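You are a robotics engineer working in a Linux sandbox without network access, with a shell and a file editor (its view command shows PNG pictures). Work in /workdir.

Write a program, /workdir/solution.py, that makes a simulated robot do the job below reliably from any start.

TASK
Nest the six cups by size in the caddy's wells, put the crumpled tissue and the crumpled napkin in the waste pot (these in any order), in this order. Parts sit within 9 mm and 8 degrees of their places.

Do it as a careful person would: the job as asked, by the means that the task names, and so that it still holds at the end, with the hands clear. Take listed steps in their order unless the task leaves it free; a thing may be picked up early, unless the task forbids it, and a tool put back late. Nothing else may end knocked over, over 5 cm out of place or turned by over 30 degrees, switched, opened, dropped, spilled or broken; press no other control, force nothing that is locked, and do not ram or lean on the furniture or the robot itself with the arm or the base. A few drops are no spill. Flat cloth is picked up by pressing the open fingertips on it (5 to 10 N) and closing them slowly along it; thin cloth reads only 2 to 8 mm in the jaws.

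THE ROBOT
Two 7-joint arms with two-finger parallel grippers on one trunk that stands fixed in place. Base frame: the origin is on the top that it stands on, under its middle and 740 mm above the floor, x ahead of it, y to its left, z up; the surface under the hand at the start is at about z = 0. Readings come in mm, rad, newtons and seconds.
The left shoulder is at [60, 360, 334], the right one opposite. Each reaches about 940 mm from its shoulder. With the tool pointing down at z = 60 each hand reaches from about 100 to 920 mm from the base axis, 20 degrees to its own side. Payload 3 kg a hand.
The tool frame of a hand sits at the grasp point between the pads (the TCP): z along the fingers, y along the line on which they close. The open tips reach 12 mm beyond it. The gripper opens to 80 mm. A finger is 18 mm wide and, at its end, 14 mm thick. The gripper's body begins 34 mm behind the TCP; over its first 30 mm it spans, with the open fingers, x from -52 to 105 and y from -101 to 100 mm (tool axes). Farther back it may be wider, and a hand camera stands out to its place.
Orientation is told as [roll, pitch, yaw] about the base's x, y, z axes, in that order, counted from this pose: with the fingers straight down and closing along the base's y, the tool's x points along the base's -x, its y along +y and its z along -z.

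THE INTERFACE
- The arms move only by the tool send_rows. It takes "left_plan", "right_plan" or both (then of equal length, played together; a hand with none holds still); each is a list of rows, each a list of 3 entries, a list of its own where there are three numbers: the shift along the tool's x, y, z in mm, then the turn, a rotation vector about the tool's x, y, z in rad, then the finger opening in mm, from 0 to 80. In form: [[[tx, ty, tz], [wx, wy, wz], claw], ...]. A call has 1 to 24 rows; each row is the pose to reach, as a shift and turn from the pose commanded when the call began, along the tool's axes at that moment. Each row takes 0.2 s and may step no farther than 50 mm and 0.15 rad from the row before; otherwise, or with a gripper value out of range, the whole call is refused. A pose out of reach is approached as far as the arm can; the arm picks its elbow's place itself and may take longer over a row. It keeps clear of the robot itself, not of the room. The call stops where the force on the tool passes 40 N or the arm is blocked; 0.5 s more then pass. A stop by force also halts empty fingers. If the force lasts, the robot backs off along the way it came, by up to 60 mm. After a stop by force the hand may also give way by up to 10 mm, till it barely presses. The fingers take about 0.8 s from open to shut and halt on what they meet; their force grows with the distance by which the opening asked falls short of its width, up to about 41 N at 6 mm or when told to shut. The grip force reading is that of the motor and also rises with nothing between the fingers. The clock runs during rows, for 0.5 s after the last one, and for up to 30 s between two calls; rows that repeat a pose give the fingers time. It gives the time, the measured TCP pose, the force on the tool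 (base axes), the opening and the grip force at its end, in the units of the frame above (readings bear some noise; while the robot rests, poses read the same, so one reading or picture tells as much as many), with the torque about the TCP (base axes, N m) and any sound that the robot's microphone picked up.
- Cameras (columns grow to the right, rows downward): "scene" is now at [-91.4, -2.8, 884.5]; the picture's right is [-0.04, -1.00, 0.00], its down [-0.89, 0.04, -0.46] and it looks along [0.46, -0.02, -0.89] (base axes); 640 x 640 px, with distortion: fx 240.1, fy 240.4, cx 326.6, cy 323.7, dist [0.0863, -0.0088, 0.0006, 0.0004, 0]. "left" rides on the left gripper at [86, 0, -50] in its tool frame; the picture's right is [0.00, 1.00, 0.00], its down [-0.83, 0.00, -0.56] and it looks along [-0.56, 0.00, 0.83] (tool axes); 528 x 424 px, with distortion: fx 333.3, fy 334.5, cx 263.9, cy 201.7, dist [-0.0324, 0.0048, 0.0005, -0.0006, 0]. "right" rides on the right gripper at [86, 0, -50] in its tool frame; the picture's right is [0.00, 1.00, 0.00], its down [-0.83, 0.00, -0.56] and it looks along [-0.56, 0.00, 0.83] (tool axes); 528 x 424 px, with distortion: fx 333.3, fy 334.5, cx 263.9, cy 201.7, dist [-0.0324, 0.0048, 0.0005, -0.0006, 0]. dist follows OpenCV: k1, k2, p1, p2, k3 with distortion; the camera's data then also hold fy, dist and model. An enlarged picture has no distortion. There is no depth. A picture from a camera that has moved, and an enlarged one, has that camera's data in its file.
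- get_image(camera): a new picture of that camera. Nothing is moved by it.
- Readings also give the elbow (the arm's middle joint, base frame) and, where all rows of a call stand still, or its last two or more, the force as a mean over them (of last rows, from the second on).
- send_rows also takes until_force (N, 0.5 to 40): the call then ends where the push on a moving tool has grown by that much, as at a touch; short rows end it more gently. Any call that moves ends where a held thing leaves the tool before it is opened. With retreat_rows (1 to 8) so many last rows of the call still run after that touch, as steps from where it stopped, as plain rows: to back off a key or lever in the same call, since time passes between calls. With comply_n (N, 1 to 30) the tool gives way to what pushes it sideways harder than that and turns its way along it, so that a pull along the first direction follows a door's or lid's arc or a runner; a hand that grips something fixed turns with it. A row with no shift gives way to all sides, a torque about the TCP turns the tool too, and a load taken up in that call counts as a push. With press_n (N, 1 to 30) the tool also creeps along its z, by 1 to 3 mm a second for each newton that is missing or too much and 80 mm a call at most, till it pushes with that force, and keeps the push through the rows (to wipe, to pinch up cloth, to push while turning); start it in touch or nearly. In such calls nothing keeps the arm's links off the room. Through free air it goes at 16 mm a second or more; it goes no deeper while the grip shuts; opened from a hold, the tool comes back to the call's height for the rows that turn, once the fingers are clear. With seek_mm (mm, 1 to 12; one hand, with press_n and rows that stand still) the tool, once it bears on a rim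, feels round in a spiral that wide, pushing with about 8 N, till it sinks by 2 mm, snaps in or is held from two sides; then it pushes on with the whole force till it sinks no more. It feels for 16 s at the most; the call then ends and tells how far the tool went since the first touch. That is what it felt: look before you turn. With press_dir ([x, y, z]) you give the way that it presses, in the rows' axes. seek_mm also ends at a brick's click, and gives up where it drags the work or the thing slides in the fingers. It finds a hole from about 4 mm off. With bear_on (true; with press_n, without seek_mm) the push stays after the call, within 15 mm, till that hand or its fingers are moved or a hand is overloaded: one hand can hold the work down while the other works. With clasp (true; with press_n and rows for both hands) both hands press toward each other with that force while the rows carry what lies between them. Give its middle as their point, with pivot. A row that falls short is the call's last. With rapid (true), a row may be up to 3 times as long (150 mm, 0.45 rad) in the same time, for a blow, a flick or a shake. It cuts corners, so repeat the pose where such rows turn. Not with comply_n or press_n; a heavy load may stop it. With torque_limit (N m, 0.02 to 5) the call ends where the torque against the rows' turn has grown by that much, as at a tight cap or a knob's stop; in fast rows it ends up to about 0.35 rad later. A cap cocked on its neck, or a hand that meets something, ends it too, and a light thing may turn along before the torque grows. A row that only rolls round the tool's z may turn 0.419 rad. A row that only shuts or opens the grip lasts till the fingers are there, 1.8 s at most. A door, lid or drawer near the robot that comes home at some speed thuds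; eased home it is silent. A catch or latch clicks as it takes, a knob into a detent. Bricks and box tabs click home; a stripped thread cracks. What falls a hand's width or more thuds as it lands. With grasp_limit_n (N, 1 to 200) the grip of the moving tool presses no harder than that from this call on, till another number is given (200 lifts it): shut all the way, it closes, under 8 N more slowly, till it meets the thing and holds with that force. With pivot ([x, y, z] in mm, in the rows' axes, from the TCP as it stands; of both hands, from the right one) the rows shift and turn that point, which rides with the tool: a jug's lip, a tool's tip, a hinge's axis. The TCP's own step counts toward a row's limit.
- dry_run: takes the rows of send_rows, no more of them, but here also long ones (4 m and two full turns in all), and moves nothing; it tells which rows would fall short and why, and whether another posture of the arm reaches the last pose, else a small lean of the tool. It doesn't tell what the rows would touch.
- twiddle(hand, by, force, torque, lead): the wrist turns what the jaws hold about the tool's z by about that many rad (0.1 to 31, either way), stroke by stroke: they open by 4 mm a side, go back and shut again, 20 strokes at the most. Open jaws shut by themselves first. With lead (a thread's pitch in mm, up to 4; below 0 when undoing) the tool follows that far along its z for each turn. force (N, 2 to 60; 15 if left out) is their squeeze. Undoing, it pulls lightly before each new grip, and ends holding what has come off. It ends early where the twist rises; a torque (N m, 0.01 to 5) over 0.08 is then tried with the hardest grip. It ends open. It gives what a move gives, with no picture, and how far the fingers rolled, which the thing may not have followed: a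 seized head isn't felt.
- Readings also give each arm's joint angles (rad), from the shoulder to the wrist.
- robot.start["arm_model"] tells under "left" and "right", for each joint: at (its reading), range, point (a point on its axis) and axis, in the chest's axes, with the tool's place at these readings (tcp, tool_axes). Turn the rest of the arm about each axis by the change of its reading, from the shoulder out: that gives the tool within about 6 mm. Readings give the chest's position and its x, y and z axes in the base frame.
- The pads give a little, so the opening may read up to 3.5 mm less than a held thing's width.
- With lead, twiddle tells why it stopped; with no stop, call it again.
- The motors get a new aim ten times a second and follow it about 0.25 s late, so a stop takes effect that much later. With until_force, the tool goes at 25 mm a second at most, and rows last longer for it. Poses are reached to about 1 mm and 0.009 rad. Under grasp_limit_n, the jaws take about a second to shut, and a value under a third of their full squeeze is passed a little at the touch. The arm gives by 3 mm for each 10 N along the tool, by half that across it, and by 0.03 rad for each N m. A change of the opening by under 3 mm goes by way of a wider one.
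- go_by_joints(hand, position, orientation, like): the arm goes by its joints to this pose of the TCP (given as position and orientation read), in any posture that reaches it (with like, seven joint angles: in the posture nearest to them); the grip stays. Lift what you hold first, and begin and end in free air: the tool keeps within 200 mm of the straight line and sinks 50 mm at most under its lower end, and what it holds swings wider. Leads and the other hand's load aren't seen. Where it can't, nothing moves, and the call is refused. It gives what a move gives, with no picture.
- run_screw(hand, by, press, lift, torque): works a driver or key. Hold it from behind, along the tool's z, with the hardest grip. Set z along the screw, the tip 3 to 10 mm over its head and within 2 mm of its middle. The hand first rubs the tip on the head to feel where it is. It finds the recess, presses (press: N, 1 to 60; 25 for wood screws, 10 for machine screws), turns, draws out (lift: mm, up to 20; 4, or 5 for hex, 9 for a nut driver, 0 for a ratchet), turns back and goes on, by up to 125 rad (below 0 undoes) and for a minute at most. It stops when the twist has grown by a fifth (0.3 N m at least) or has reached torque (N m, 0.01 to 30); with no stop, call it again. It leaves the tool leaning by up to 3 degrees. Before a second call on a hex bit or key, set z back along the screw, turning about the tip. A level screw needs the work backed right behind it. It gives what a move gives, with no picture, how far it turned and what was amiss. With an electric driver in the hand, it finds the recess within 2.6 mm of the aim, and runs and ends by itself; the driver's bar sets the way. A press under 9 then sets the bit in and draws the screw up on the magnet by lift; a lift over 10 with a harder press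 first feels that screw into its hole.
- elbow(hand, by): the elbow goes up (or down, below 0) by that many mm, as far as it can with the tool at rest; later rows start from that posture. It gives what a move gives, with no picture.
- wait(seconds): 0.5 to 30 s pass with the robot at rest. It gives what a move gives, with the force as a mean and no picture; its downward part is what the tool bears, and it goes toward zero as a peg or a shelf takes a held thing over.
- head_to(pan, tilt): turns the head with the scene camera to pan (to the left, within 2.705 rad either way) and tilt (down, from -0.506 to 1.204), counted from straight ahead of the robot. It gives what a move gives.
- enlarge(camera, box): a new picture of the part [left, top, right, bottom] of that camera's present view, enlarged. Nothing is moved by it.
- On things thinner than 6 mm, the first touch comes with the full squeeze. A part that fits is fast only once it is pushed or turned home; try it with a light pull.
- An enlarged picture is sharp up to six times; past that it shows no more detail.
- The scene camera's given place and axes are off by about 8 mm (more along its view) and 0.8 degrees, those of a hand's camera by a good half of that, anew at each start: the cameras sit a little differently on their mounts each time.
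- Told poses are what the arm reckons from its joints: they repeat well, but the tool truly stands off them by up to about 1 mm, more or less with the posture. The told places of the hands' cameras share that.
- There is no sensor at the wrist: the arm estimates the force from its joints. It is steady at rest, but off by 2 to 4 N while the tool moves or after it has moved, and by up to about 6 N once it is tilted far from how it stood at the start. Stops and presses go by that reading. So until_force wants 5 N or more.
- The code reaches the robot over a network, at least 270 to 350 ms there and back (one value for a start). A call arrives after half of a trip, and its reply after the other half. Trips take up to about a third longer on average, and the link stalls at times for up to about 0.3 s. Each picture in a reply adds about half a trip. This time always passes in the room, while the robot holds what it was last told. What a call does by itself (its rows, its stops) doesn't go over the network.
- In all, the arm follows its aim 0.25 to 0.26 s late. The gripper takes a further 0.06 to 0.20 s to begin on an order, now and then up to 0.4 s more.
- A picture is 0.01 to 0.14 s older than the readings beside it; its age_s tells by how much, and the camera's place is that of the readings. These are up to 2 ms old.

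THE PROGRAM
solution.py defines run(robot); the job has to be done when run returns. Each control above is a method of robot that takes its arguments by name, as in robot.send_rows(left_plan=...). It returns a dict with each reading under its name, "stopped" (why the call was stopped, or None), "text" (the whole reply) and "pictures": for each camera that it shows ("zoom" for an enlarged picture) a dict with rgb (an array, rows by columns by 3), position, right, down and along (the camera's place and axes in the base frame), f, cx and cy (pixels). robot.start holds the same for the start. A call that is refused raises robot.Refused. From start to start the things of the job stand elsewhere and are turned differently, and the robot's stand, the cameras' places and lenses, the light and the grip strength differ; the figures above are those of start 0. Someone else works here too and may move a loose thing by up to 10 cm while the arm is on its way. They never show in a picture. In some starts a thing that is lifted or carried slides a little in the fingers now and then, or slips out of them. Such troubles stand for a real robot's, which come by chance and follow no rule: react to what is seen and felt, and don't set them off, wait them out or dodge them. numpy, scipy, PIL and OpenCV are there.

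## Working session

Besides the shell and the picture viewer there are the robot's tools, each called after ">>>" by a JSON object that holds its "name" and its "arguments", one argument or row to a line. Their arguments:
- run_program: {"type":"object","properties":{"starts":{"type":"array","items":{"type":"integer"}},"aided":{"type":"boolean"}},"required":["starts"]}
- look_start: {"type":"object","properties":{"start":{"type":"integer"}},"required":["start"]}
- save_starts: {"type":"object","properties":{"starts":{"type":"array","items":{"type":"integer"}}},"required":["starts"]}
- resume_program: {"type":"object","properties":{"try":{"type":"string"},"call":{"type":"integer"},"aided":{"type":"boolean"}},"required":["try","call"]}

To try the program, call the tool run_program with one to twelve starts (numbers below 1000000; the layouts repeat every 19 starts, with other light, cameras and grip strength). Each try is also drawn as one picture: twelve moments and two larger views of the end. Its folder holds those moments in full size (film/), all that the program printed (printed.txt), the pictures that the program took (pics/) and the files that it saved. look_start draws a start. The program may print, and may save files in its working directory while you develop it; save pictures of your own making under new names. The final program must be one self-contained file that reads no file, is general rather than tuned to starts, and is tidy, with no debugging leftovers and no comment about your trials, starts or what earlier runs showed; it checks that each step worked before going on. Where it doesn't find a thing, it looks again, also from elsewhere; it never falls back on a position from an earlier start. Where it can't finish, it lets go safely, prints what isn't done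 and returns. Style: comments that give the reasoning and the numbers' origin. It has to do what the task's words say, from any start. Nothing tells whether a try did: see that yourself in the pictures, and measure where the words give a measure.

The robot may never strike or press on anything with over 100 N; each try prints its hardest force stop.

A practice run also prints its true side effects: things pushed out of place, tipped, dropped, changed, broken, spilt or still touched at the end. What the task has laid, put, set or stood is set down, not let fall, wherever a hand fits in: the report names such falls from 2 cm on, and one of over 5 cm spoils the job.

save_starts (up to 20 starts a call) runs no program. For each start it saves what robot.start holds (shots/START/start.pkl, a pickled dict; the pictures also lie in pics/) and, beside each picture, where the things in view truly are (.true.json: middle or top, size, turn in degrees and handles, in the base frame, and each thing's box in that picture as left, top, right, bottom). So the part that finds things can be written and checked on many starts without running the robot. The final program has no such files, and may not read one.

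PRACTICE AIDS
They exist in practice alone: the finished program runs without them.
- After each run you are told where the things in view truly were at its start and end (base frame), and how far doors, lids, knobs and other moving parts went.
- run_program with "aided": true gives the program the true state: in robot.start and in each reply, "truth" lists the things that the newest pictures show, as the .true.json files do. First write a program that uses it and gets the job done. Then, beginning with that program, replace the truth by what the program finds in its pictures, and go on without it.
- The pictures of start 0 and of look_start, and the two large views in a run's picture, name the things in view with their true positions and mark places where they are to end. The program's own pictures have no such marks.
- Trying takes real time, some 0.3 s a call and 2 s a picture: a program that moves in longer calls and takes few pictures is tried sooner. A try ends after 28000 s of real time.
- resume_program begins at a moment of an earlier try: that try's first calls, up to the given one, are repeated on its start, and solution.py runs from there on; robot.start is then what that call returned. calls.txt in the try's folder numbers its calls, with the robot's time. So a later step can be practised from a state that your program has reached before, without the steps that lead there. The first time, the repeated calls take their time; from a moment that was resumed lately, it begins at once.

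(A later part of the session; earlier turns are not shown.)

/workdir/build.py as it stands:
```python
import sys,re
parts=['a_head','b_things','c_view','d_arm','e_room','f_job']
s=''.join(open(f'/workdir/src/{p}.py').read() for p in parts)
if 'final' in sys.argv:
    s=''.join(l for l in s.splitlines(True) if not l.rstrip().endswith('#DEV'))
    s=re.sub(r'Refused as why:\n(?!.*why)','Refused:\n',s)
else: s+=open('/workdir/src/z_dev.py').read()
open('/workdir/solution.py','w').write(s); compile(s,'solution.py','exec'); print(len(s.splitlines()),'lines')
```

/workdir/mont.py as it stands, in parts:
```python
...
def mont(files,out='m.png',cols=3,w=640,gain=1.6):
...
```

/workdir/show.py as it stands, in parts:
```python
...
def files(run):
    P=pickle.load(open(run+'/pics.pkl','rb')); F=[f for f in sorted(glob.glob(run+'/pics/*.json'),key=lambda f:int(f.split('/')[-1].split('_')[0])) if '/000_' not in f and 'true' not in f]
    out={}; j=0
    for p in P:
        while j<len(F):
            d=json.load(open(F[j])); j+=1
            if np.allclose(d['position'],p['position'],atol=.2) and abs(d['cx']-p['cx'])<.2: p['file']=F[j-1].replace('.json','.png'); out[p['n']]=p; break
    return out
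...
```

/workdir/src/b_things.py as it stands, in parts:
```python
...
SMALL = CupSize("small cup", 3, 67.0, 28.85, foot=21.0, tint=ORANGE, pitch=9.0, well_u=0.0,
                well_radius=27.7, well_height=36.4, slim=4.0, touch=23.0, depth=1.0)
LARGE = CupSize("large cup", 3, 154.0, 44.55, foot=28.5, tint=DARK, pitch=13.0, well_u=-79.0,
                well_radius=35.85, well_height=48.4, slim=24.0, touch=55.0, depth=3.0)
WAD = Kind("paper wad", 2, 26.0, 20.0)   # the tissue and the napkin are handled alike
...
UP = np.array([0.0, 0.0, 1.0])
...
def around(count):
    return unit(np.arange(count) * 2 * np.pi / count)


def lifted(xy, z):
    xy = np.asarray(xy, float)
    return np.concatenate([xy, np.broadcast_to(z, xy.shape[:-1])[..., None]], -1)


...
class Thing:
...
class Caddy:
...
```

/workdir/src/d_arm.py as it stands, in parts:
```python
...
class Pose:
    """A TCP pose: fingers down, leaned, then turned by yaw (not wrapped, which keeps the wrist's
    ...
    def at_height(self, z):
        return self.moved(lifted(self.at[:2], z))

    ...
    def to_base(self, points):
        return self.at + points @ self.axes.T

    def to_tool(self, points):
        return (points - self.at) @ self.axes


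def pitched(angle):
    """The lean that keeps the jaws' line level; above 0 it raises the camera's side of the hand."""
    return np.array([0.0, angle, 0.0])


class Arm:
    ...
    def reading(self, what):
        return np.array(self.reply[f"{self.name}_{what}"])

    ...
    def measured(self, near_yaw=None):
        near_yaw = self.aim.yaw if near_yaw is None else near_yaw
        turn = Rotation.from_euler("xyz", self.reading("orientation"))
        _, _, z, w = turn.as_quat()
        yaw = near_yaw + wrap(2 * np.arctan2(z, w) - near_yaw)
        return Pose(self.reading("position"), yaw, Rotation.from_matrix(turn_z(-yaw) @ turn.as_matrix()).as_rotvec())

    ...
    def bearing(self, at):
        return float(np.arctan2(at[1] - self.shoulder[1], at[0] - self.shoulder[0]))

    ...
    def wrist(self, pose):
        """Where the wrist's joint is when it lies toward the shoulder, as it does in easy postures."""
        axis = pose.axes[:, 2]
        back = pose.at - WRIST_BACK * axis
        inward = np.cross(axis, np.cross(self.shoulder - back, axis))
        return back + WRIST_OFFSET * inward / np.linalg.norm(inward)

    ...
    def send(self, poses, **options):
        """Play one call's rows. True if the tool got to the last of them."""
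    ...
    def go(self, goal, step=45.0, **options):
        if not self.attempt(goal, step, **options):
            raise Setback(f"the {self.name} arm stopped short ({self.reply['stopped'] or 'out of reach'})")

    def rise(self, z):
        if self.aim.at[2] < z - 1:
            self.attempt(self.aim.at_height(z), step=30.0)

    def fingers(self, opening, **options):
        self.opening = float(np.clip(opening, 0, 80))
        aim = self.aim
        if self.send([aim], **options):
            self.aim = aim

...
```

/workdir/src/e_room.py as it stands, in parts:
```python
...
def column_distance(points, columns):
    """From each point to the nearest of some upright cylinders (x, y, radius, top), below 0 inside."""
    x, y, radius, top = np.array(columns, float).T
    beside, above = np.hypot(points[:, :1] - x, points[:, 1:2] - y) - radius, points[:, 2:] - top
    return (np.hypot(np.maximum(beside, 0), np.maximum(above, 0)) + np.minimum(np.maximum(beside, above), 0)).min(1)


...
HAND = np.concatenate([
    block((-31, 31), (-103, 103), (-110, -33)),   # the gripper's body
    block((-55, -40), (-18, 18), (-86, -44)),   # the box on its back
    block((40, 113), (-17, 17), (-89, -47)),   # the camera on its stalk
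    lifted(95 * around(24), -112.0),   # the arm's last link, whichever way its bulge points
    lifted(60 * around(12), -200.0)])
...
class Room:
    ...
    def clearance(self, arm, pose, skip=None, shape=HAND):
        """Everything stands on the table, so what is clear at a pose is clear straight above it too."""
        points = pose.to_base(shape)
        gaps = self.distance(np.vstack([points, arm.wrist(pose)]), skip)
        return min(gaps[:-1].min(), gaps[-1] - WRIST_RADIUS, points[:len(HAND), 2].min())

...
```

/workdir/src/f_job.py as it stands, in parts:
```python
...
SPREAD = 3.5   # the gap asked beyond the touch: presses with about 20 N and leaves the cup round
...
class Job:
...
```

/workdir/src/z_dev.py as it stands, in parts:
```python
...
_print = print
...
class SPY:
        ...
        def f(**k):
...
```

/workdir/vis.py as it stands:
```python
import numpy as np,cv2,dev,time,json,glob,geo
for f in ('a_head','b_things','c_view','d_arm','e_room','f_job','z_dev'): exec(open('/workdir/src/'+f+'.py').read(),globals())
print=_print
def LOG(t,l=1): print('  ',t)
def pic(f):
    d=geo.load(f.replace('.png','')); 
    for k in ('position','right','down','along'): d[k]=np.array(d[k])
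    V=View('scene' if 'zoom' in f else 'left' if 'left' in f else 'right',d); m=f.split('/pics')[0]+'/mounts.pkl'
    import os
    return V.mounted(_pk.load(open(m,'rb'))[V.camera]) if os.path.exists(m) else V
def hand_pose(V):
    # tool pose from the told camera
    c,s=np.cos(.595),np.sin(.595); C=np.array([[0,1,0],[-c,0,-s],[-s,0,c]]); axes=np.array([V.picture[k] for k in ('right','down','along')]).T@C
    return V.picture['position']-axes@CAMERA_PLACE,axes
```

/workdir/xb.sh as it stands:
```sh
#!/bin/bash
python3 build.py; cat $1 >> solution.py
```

View /workdir/m.png

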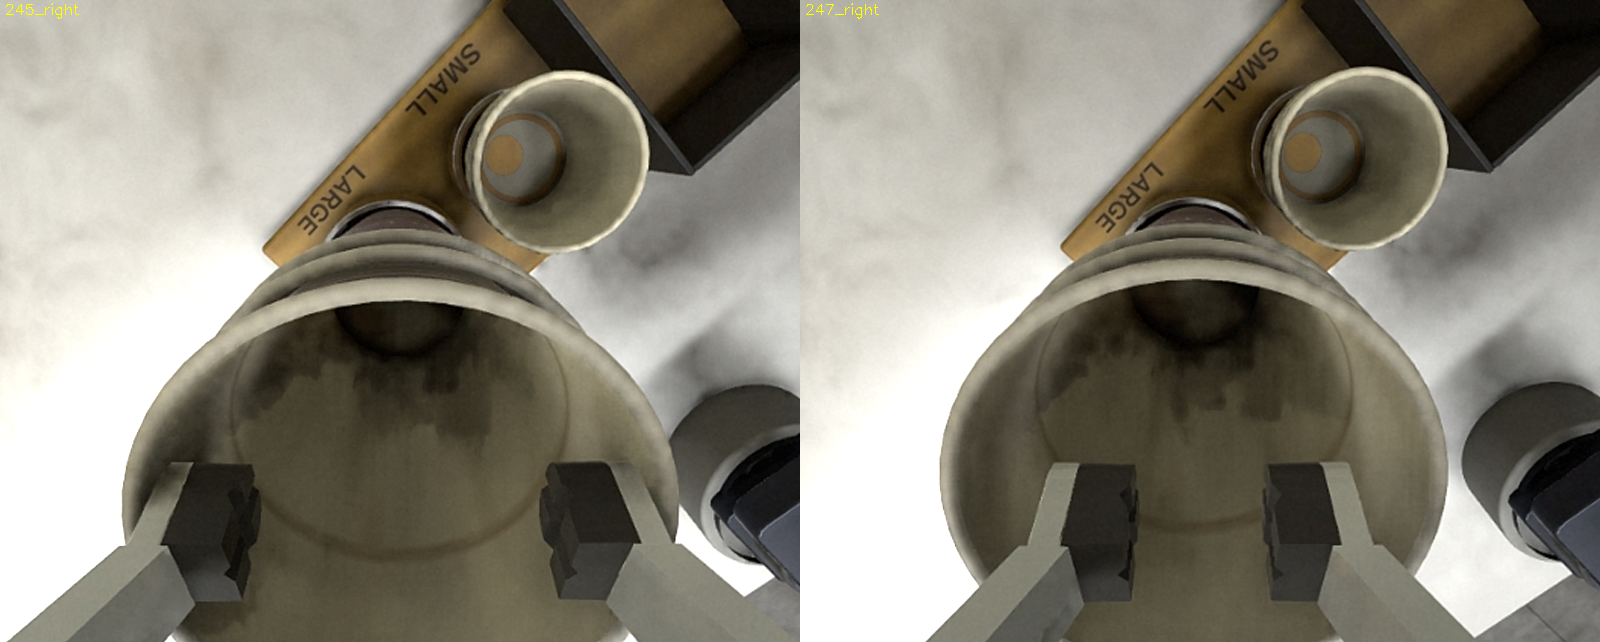

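```bash
cd /workdir && cat > x1.py <<'E'

def cups(job, arm, key):
    t = job.robot.get_image(camera=arm.name)['truth']
    c = sorted([o for o in t if key in o['name']], key=lambda o: o['centre'][2])
    cad = [o for o in t if 'caddy' in o['name']]
    return c, ' '.join('z%.0f y%.0f(%.0f) t%d' % (o['centre'][2], o['yaw'], o['yaw'] % 18, o['tilt']) for o in c) + ' tcp %.1f F %s gap %.1f' % (arm.measured().at[2], arm.reading('force'), arm.gap) + str(cad and (cad[0]['centre'], cad[0]['yaw']))
def run(robot):
    job = Job(robot); arm = job.arms[1]; size = LARGE
    arm.aim = arm.measured(2.36); arm.opening = size.touch + SPREAD
    arm.go(Pose(arm.aim.at, arm.aim.yaw + np.radians(5), arm.aim.lean))
    c, s = cups(job, arm, 'large'); _print('start', s)
    arm.go(arm.aim.at_height(arm.aim.at[2] - (c[2]['centre'][2] - 133)), step=20.0)
    _print('near', cups(job, arm, 'large')[1])
    for n in (8, 15, 25):
        for tw in (0, 0.12):
            p = arm.aim
            rows = [Pose(p.at, p.yaw + tw * k, p.lean) for k in (0, 0, 1, 1, 0, -1, -1, 0, 1, 1, 0, -1, -1, 0, 0)]
            arm.send(rows, press_n=n, press_dir=p.to_tool(p.at - UP).tolist())
            _print(n, tw, cups(job, arm, 'large')[1], arm.reply['stopped'])
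    _print(arm.reply['text'][:900])
    arm.fingers(size.slim)
    arm.rise(300)
    _print('end', cups(job, arm, 'large')[1])
E
./xb.sh x1.py
```

```text
1338 lines
```

>>> {"name": "resume_program", "arguments": {
  "try": "021_start17",
  "call": 205,
  "aided": true
}}

```text
start 17: the program ran to its end; ended at 419 s after 19 calls; force stops 0; side effects: none; picture: runs/023_start17/film.png
truly, at the start (base frame, mm): cup caddy middle [250.0, -13.0, 35.0], turned -90.0 degrees; small used cup middle [264.0, -269.0, 34.0], turned -131.0 degrees; small used cup middle [389.0, 78.0, 34.0], turned 80.0 degrees; small used cup middle [426.0, -93.0, 34.0], turned -105.0 degrees; large used cup middle [143.0, 216.0, 78.0], turned -38.0 degrees; large used cup middle [280.0, 220.0, 78.0], turned -88.0 degrees; large used cup middle [390.0, -243.0, 78.0], turned 144.0 degrees; crumpled tissue middle [404.0, -361.0, 14.0], turned 156.0 degrees; waste pot top [250.0, -94.0, 14.0], turned -90.0 degrees; crumpled napkin middle [457.0, 344.0, 12.0], turned -39.0 degrees
truly, at the end (base frame, mm): cup caddy middle [250.0, -13.0, 35.0], turned -90.0 degrees; small used cup middle [248.0, -13.0, 66.0], turned 153.0 degrees; small used cup middle [248.0, -13.0, 48.0], turned 81.0 degrees; small used cup middle [248.0, -13.0, 57.0], turned -99.0 degrees; large used cup middle [251.0, 66.0, 121.0], turned -151.0 degrees; large used cup middle [251.0, 66.0, 108.0], turned -91.0 degrees; large used cup middle [251.0, 66.0, 92.0], turned 129.0 degrees; waste pot top [249.0, -94.0, 14.0], turned -90.0 degrees; crumpled napkin middle [457.0, 344.0, 12.0], turned -39.0 degrees
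start z92 y133(7) t0 z108 y-87(3) t0 z272 y-151(11) t1 tcp 345.3 F [ 0.9 -0.4  0.9] gap 54.6([250.0, -13.0, 35.0], -90.0)
near z92 y132(6) t0 z108 y-89(1) t0 z132 y-151(11) t0 tcp 206.9 F [0.  0.1 1.4] gap 54.6([250.0, -13.0, 35.0], -90.0)
8 0 z91 y132(6) t0 z108 y-88(2) t0 z126 y-151(11) t0 tcp 200.5 F [ 0.8 -0.3  7.5] gap 54.6([250.0, -13.0, 35.0], -90.0) None
8 0.12 z92 y132(6) t1 z108 y-88(2) t1 z126 y-151(11) t0 tcp 200.7 F [0.5 0.2 7.7] gap 54.6([250.0, -13.0, 35.0], -90.0) None
15 0 z91 y132(6) t0 z108 y-88(2) t0 z126 y-151(11) t0 tcp 200.3 F [ 0.7 -0.3 13.3] gap 54.6([250.0, -13.0, 35.0], -90.0) None
15 0.12 z91 y131(5) t1 z108 y-89(1) t1 z126 y-151(11) t0 tcp 200.2 F [ 1.1 -0.6 17.4] gap 54.6([250.0, -13.0, 35.0], -90.0) None
25 0 z91 y130(4) t1 z108 y-90(0) t1 z121 y-151(11) t1 tcp 195.0 F [ 0.1 -2.6 24.7] gap 54.2([250.0, -13.0, 35.0], -90.0) None
25 0.12 z91 y129(3) t1 z108 y-91(17) t1 z121 y-151(11) t1 tcp 195.0 F [ 1.8 -2.6 24.4] gap 54.2([250.0, -13.0, 35.0], -90.0) None
time_s: 413.7
left_position: [531.6, 649.0, 533.6]
left_orientation: [0.003, -0.003, 0.028]
left_force: [1.5, 0.9, -1.0]
left_moment: [-0.08, 0.11, -0.15]
left_finger_gap: 4.2
left_finger_force: 0.0
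left_joint angles: [0.998, -0.047, -1.513, 1.553, -0.049, 1.587, -0.487]
left_elbow: [123.9, 413.0, 650.0]
right_position: [249.4, 68.5, 195.0]
right_orientation: [0.006, 0.272, 2.442]
right_force: [1.8, -2.6, 24.4]
right_moment: [0.24, 0.03, -0.24]
right_finger_gap: 54.2
right_finger_force: 0.1
right_joint angles: [-0.445, -0.271, 1.674, 2.419, 0.023, 0.796, -1.239]
right_elbow: [11.9, -246.0, 636.0]
right joints allow a turn about the tool's z of: [1.92, -2.618]
chest position: [0.0, 0.0, 333.9]
chest axes: [[1.0, 0.0, 0.0002], [0.0, 1.0, 0.0001], [-0.0002, -0.0001, 1.0]]
head pan, tilt: [-0.056, 1.058]
end z92 y129(3) t0 z108 y-91(17) t0 z121 y-151(11) t0 tcp 300.5 F [0.4 0.8 0.5] gap 23.4([250.0, -13.0, 35.0], -90.0)
```

```bash
cd /workdir && cat > x1.py <<'E'

def cups(job, arm, key):
    t = job.robot.get_image(camera=arm.name)['truth']
    c = sorted([o for o in t if key in o['name'] and o['centre'][2] > 85], key=lambda o: o['centre'][2])
    return c, ' '.join('z%.0f (%.0f) t%d' % (o['centre'][2], o['yaw'] % 18, o['tilt']) for o in c) + ' tcp %.1f F %.0f gap %.1f' % (arm.measured().at[2], arm.reading('force')[2], arm.gap)
def run(robot):
    job = Job(robot); arm = job.arms[1]; size = LARGE
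    arm.aim = arm.measured(1.5); arm.opening = size.touch + SPREAD
    c, s = cups(job, arm, 'large')
    import os
    d = [3, 5, 7, 9, 11, 13, 15][os.urandom(1)[0] % 7]
    arm.go(Pose(arm.aim.at, arm.aim.yaw + np.radians((d - (c[-1]['yaw'] - c[-2]['yaw']) + 9) % 18 - 9), arm.aim.lean))
    arm.go(arm.aim.at_height(arm.aim.at[2] - (c[-1]['centre'][2] - c[-2]['centre'][2] - 24)), step=20.0)
    _print(d, 'near', cups(job, arm, 'large')[1])
    for n in (10, 18, 24, 30, 30):
        p = arm.aim
        arm.send([p] * 10, press_n=n, press_dir=p.to_tool(p.at - UP).tolist())
        _print(n, cups(job, arm, 'large')[1], arm.reply['stopped'])
    arm.fingers(size.slim)
    arm.rise(300)
    _print('end', cups(job, arm, 'large')[1])
E
./xb.sh x1.py
```

```text
1338 lines
```

>>> {"name": "resume_program", "arguments": {
  "try": "021_start17",
  "call": 205,
  "aided": true
}}

```text
start 17: the program ran to its end; ended at 410 s after 17 calls; force stops 0; side effects: none; picture: runs/024_start17/film.png
truly, at the start (base frame, mm): cup caddy middle [250.0, -13.0, 35.0], turned -90.0 degrees; small used cup middle [264.0, -269.0, 34.0], turned -131.0 degrees; small used cup middle [389.0, 78.0, 34.0], turned 80.0 degrees; small used cup middle [426.0, -93.0, 34.0], turned -105.0 degrees; large used cup middle [143.0, 216.0, 78.0], turned -38.0 degrees; large used cup middle [280.0, 220.0, 78.0], turned -88.0 degrees; large used cup middle [390.0, -243.0, 78.0], turned 144.0 degrees; crumpled tissue middle [404.0, -361.0, 14.0], turned 156.0 degrees; waste pot top [250.0, -94.0, 14.0], turned -90.0 degrees; crumpled napkin middle [457.0, 344.0, 12.0], turned -39.0 degrees
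truly, at the end (base frame, mm): cup caddy middle [250.0, -13.0, 35.0], turned -90.0 degrees; small used cup middle [248.0, -13.0, 66.0], turned 153.0 degrees; small used cup middle [248.0, -13.0, 48.0], turned 81.0 degrees; small used cup middle [248.0, -13.0, 57.0], turned -99.0 degrees; large used cup middle [250.0, 67.0, 122.0], turned -163.0 degrees; large used cup middle [250.0, 67.0, 108.0], turned -89.0 degrees; large used cup middle [250.0, 67.0, 92.0], turned 131.0 degrees; waste pot top [249.0, -94.0, 14.0], turned -90.0 degrees; crumpled napkin middle [457.0, 344.0, 12.0], turned -39.0 degrees
13 near z92 (6) t1 z108 (2) t1 z132 (17) t0 tcp 206.7 F 2 gap 54.6
10 z91 (6) t0 z108 (2) t0 z123 (17) t0 tcp 198.0 F 10 gap 54.6 None
18 z91 (5) t0 z108 (1) t0 z123 (17) t0 tcp 197.5 F 19 gap 54.6 None
24 z91 (5) t0 z108 (1) t0 z123 (17) t0 tcp 197.3 F 25 gap 54.6 None
30 z91 (5) t0 z108 (1) t0 z122 (17) t0 tcp 196.9 F 28 gap 54.6 None
30 z91 (5) t0 z108 (1) t0 z122 (17) t0 tcp 196.4 F 29 gap 54.6 None
end z92 (5) t0 z108 (1) t0 z122 (17) t0 tcp 300.5 F 1 gap 24.1
```

>>> {"name": "resume_program", "arguments": {
  "try": "021_start17",
  "call": 175,
  "aided": true
}}

```text
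start 17: the program ran to its end; ended at 346 s after 17 calls; force stops 0; side effects: none; picture: runs/025_start17/film.png
truly, at the start (base frame, mm): cup caddy middle [250.0, -13.0, 35.0], turned -90.0 degrees; small used cup middle [264.0, -269.0, 34.0], turned -131.0 degrees; small used cup middle [389.0, 78.0, 34.0], turned 80.0 degrees; small used cup middle [426.0, -93.0, 34.0], turned -105.0 degrees; large used cup middle [143.0, 216.0, 78.0], turned -38.0 degrees; large used cup middle [280.0, 220.0, 78.0], turned -88.0 degrees; large used cup middle [390.0, -243.0, 78.0], turned 144.0 degrees; crumpled tissue middle [404.0, -361.0, 14.0], turned 156.0 degrees; waste pot top [250.0, -94.0, 14.0], turned -90.0 degrees; crumpled napkin middle [457.0, 344.0, 12.0], turned -39.0 degrees
truly, at the end (base frame, mm): cup caddy middle [250.0, -13.0, 35.0], turned -90.0 degrees; small used cup middle [248.0, -13.0, 66.0], turned 153.0 degrees; small used cup middle [248.0, -13.0, 48.0], turned 81.0 degrees; small used cup middle [248.0, -13.0, 57.0], turned -99.0 degrees; large used cup middle [143.0, 216.0, 78.0], turned -38.0 degrees; large used cup middle [251.0, 67.0, 107.0], turned -96.0 degrees; large used cup middle [251.0, 67.0, 92.0], turned 135.0 degrees; crumpled tissue middle [404.0, -361.0, 14.0], turned 156.0 degrees; waste pot top [249.0, -94.0, 14.0], turned -90.0 degrees; crumpled napkin middle [457.0, 344.0, 12.0], turned -39.0 degrees
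5 near z92 (7) t0 z116 (12) t0 tcp 189.3 F 2 gap 53.9
10 z91 (8) t0 z108 (12) t0 tcp 181.8 F 8 gap 53.9 None
18 z91 (8) t0 z108 (12) t0 tcp 181.6 F 20 gap 53.9 None
24 z91 (8) t0 z108 (12) t0 tcp 181.2 F 22 gap 53.9 None
30 z91 (8) t1 z107 (12) t1 tcp 179.9 F 29 gap 53.9 None
30 z91 (9) t1 z107 (12) t1 tcp 179.7 F 28 gap 53.9 None
end z92 (9) t0 z107 (12) t0 tcp 300.5 F 2 gap 23.8
```

>>> {"name": "resume_program", "arguments": {
  "try": "021_start17",
  "call": 175,
  "aided": true
}}

```text
start 17: the program ran to its end; ended at 345 s after 17 calls; force stops 0; side effects: none; picture: runs/026_start17/film.png
truly, at the start (base frame, mm): cup caddy middle [250.0, -13.0, 35.0], turned -90.0 degrees; small used cup middle [264.0, -269.0, 34.0], turned -131.0 degrees; small used cup middle [389.0, 78.0, 34.0], turned 80.0 degrees; small used cup middle [426.0, -93.0, 34.0], turned -105.0 degrees; large used cup middle [143.0, 216.0, 78.0], turned -38.0 degrees; large used cup middle [280.0, 220.0, 78.0], turned -88.0 degrees; large used cup middle [390.0, -243.0, 78.0], turned 144.0 degrees; crumpled tissue middle [404.0, -361.0, 14.0], turned 156.0 degrees; waste pot top [250.0, -94.0, 14.0], turned -90.0 degrees; crumpled napkin middle [457.0, 344.0, 12.0], turned -39.0 degrees
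truly, at the end (base frame, mm): cup caddy middle [250.0, -13.0, 35.0], turned -90.0 degrees; small used cup middle [248.0, -13.0, 66.0], turned 153.0 degrees; small used cup middle [248.0, -13.0, 48.0], turned 81.0 degrees; small used cup middle [248.0, -13.0, 57.0], turned -99.0 degrees; large used cup middle [143.0, 216.0, 78.0], turned -38.0 degrees; large used cup middle [250.0, 67.0, 107.0], turned -88.0 degrees; large used cup middle [250.0, 67.0, 92.0], turned 131.0 degrees; crumpled tissue middle [404.0, -361.0, 14.0], turned 156.0 degrees; waste pot top [249.0, -94.0, 14.0], turned -90.0 degrees; crumpled napkin middle [457.0, 344.0, 12.0], turned -39.0 degrees
13 near z92 (7) t0 z116 (2) t0 tcp 189.5 F 1 gap 53.9
10 z91 (7) t0 z108 (2) t0 tcp 181.4 F 10 gap 53.9 None
18 z91 (6) t0 z108 (2) t0 tcp 181.2 F 18 gap 53.9 None
24 z91 (6) t1 z108 (2) t1 tcp 181.1 F 25 gap 53.9 None
30 z92 (6) t1 z107 (2) t1 tcp 179.9 F 30 gap 53.9 None
30 z92 (5) t1 z107 (2) t1 tcp 179.7 F 30 gap 53.9 None
end z92 (5) t0 z107 (2) t0 tcp 299.9 F 0 gap 23.8
```

>>> {"name": "resume_program", "arguments": {
  "try": "021_start17",
  "call": 175,
  "aided": true
}}

```text
start 17: the program ran to its end; ended at 345 s after 17 calls; force stops 0; side effects: none; picture: runs/027_start17/film.png
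truly, at the start (base frame, mm): cup caddy middle [250.0, -13.0, 35.0], turned -90.0 degrees; small used cup middle [264.0, -269.0, 34.0], turned -131.0 degrees; small used cup middle [389.0, 78.0, 34.0], turned 80.0 degrees; small used cup middle [426.0, -93.0, 34.0], turned -105.0 degrees; large used cup middle [143.0, 216.0, 78.0], turned -38.0 degrees; large used cup middle [280.0, 220.0, 78.0], turned -88.0 degrees; large used cup middle [390.0, -243.0, 78.0], turned 144.0 degrees; crumpled tissue middle [404.0, -361.0, 14.0], turned 156.0 degrees; waste pot top [250.0, -94.0, 14.0], turned -90.0 degrees; crumpled napkin middle [457.0, 344.0, 12.0], turned -39.0 degrees
truly, at the end (base frame, mm): cup caddy middle [250.0, -13.0, 35.0], turned -90.0 degrees; small used cup middle [248.0, -13.0, 66.0], turned 153.0 degrees; small used cup middle [248.0, -13.0, 48.0], turned 81.0 degrees; small used cup middle [248.0, -13.0, 57.0], turned -99.0 degrees; large used cup middle [143.0, 216.0, 78.0], turned -38.0 degrees; large used cup middle [250.0, 67.0, 107.0], turned -90.0 degrees; large used cup middle [250.0, 67.0, 92.0], turned 132.0 degrees; crumpled tissue middle [404.0, -361.0, 14.0], turned 156.0 degrees; waste pot top [249.0, -94.0, 14.0], turned -90.0 degrees; crumpled napkin middle [457.0, 344.0, 12.0], turned -39.0 degrees
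11 near z92 (7) t0 z116 (0) t0 tcp 189.5 F 1 gap 53.9
10 z91 (7) t0 z109 (0) t0 tcp 182.6 F 10 gap 53.9 None
18 z91 (7) t0 z109 (0) t0 tcp 182.4 F 18 gap 53.9 None
24 z91 (7) t1 z109 (0) t1 tcp 182.4 F 24 gap 53.9 None
30 z92 (6) t1 z107 (0) t1 tcp 179.8 F 27 gap 53.9 None
30 z92 (6) t1 z107 (0) t1 tcp 179.8 F 30 gap 53.9 None
end z92 (6) t0 z107 (0) t0 tcp 300.8 F 0 gap 23.8
```

```bash
cd /workdir && cat > t19.py <<'E'
from vis import *
import pickle,sys
from src.lay import LAY
class R: 
    start=pickle.load(open('shots/5/start.pkl','rb'))
job=Job(R()); room=job.room
def load(L):
    lay=LAY[L]; room.caddy=Caddy(np.array(lay[0][1:3]),np.radians(lay[0][3]))
    room.loose=[Thing({'small':SMALL,'large':LARGE}.get(n,WAD),np.array([x,y]),np.array([x,y])+19*around(12)) for n,x,y,_ in lay if n not in('caddy','waste')]
for L in (5,16):
  load(L); cup=room.loose[0]; arm=job.arms[1]
  for lean in (.3,.43,.55,.7,.85):
    s='L%d lean %.2f'%(L,lean)
    for d in (-.5,-.25,0,.25,.5):
        p=Pose(lifted(cup.at,66.),arm.bearing(cup.at)+d,pitched(lean))
        own=column_distance(np.vstack([p.to_base(HAND),arm.wrist(p)]),room.own)
        s+=' | sp %.0f/%.0f room %.0f own %.0f'%(np.linalg.norm(arm.wrist(p)-arm.shoulder),np.linalg.norm(arm.wrist(p.at_height(250))-arm.shoulder),room.clearance(arm,p,cup),min(own[:-1].min(),own[-1]-75))
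    print(s)
print(arm.model)
E
python3 t19.py
```

```text
L5 lean 0.30 | sp 128/183 room 19 own -20 | sp 132/187 room 20 own -16 | sp 133/188 room 28 own -14 | sp 132/187 room 27 own -16 | sp 128/183 room 28 own -20
L5 lean 0.43 | sp 154/202 room 14 own 1 | sp 159/208 room 15 own -1 | sp 161/209 room 19 own -0 | sp 159/208 room 19 own -1 | sp 154/202 room 19 own 1
L5 lean 0.55 | sp 179/220 room 9 own 12 | sp 186/226 room 9 own 10 | sp 188/229 room 13 own 12 | sp 186/226 room 12 own 10 | sp 179/220 room 13 own 12
L5 lean 0.70 | sp 212/241 room 2 own 26 | sp 219/249 room 3 own 25 | sp 221/252 room 7 own 28 | sp 219/249 room 6 own 25 | sp 212/241 room 6 own 26
L5 lean 0.85 | sp 245/261 room -5 own 40 | sp 252/270 room 2 own 42 | sp 255/273 room 2 own 44 | sp 252/270 room -0 own 42 | sp 245/261 room -0 own 37
L16 lean 0.30 | sp 142/192 room 62 own -6 | sp 146/196 room 54 own -6 | sp 147/198 room 44 own -6 | sp 146/196 room 42 own -6 | sp 142/192 room 49 own -6
L16 lean 0.43 | sp 168/213 room 56 own 8 | sp 173/218 room 53 own 6 | sp 175/220 room 40 own 6 | sp 173/218 room 36 own 6 | sp 168/213 room 43 own 8
L16 lean 0.55 | sp 193/231 room 51 own 21 | sp 199/238 room 52 own 18 | sp 202/240 room 36 own 19 | sp 199/238 room 32 own 18 | sp 193/231 room 38 own 21
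L16 lean 0.70 | sp 225/253 room 44 own 36 | sp 233/261 room 42 own 35 | sp 235/264 room 32 own 37 | sp 233/261 room 26 own 35 | sp 225/253 room 33 own 36
L16 lean 0.85 | sp 258/274 room 37 own 52 | sp 266/283 room 19 own 52 | sp 269/286 room 8 own 54 | sp 266/283 room 8 own 52 | sp 258/274 room 28 own 52
{'at': [0.06248, -0.07365, 0.03491, 2.33804, 0.00262, 0.87842, 0.09564], 'range': [[-2.86234, 2.86234], [-1.72788, 1.72788], [-2.86234, 2.86234], [0.10472, 3.03687], [-2.86234, 2.86234], [-0.57596, 3.12414], [-3.64774, 2.07694]], 'point': [[60.0, -360.0, 0.0], [60.0, -360.0, 0.0], [36.8, -361.5, 315.2], [118.7, -353.4, 321.3], [465.1, -320.1, 139.2], [465.1, -320.1, 139.2], [552.6, -311.8, 32.1]], 'axis': [[0.0, 0.0, 1.0], [-0.0624, 0.9981, 0.0], [-0.0735, -0.0046, 0.9973], [-0.0971, 0.9953, -0.0026], [0.7655, 0.073, -0.6392], [-0.0955, 0.9954, -0.0006], [-0.0011, -0.0007, -1.0]], 'slides': [False, False, False, False, False, False, False], 'tcp': [552.5, -311.9, -67.9], 'tool_axes': [[-1.0, 0.0, 0.0011], [0.0, 1.0, -0.0007], [-0.0011, -0.0007, -1.0]]}
```

```bash
cd /workdir && cat > t20.py <<'E'
import sys,glob,show,mont
fs=[]
for run in sys.argv[1:]:
    P=show.files(glob.glob('runs/'+run)[0])
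    fs+=[p['file'] for p in P.values() if 'bin' in p['tags'] and 'refind_caddy' not in p['tags']]
print(fs); mont.mont(fs,cols=4,w=440)
E
python3 t20.py 018_start0 018_start9 021_start17
```

```text
['runs/018_start0/pics/262_right.png', 'runs/018_start0/pics/269_right.png', 'runs/018_start0/pics/292_left.png', 'runs/018_start0/pics/299_left.png', 'runs/018_start9/pics/252_left.png', 'runs/018_start9/pics/261_left.png', 'runs/018_start9/pics/286_left.png', 'runs/018_start9/pics/294_left.png', 'runs/021_start17/pics/273_left.png', 'runs/021_start17/pics/280_left.png', 'runs/021_start17/pics/304_left.png', 'runs/021_start17/pics/311_left.png']
```

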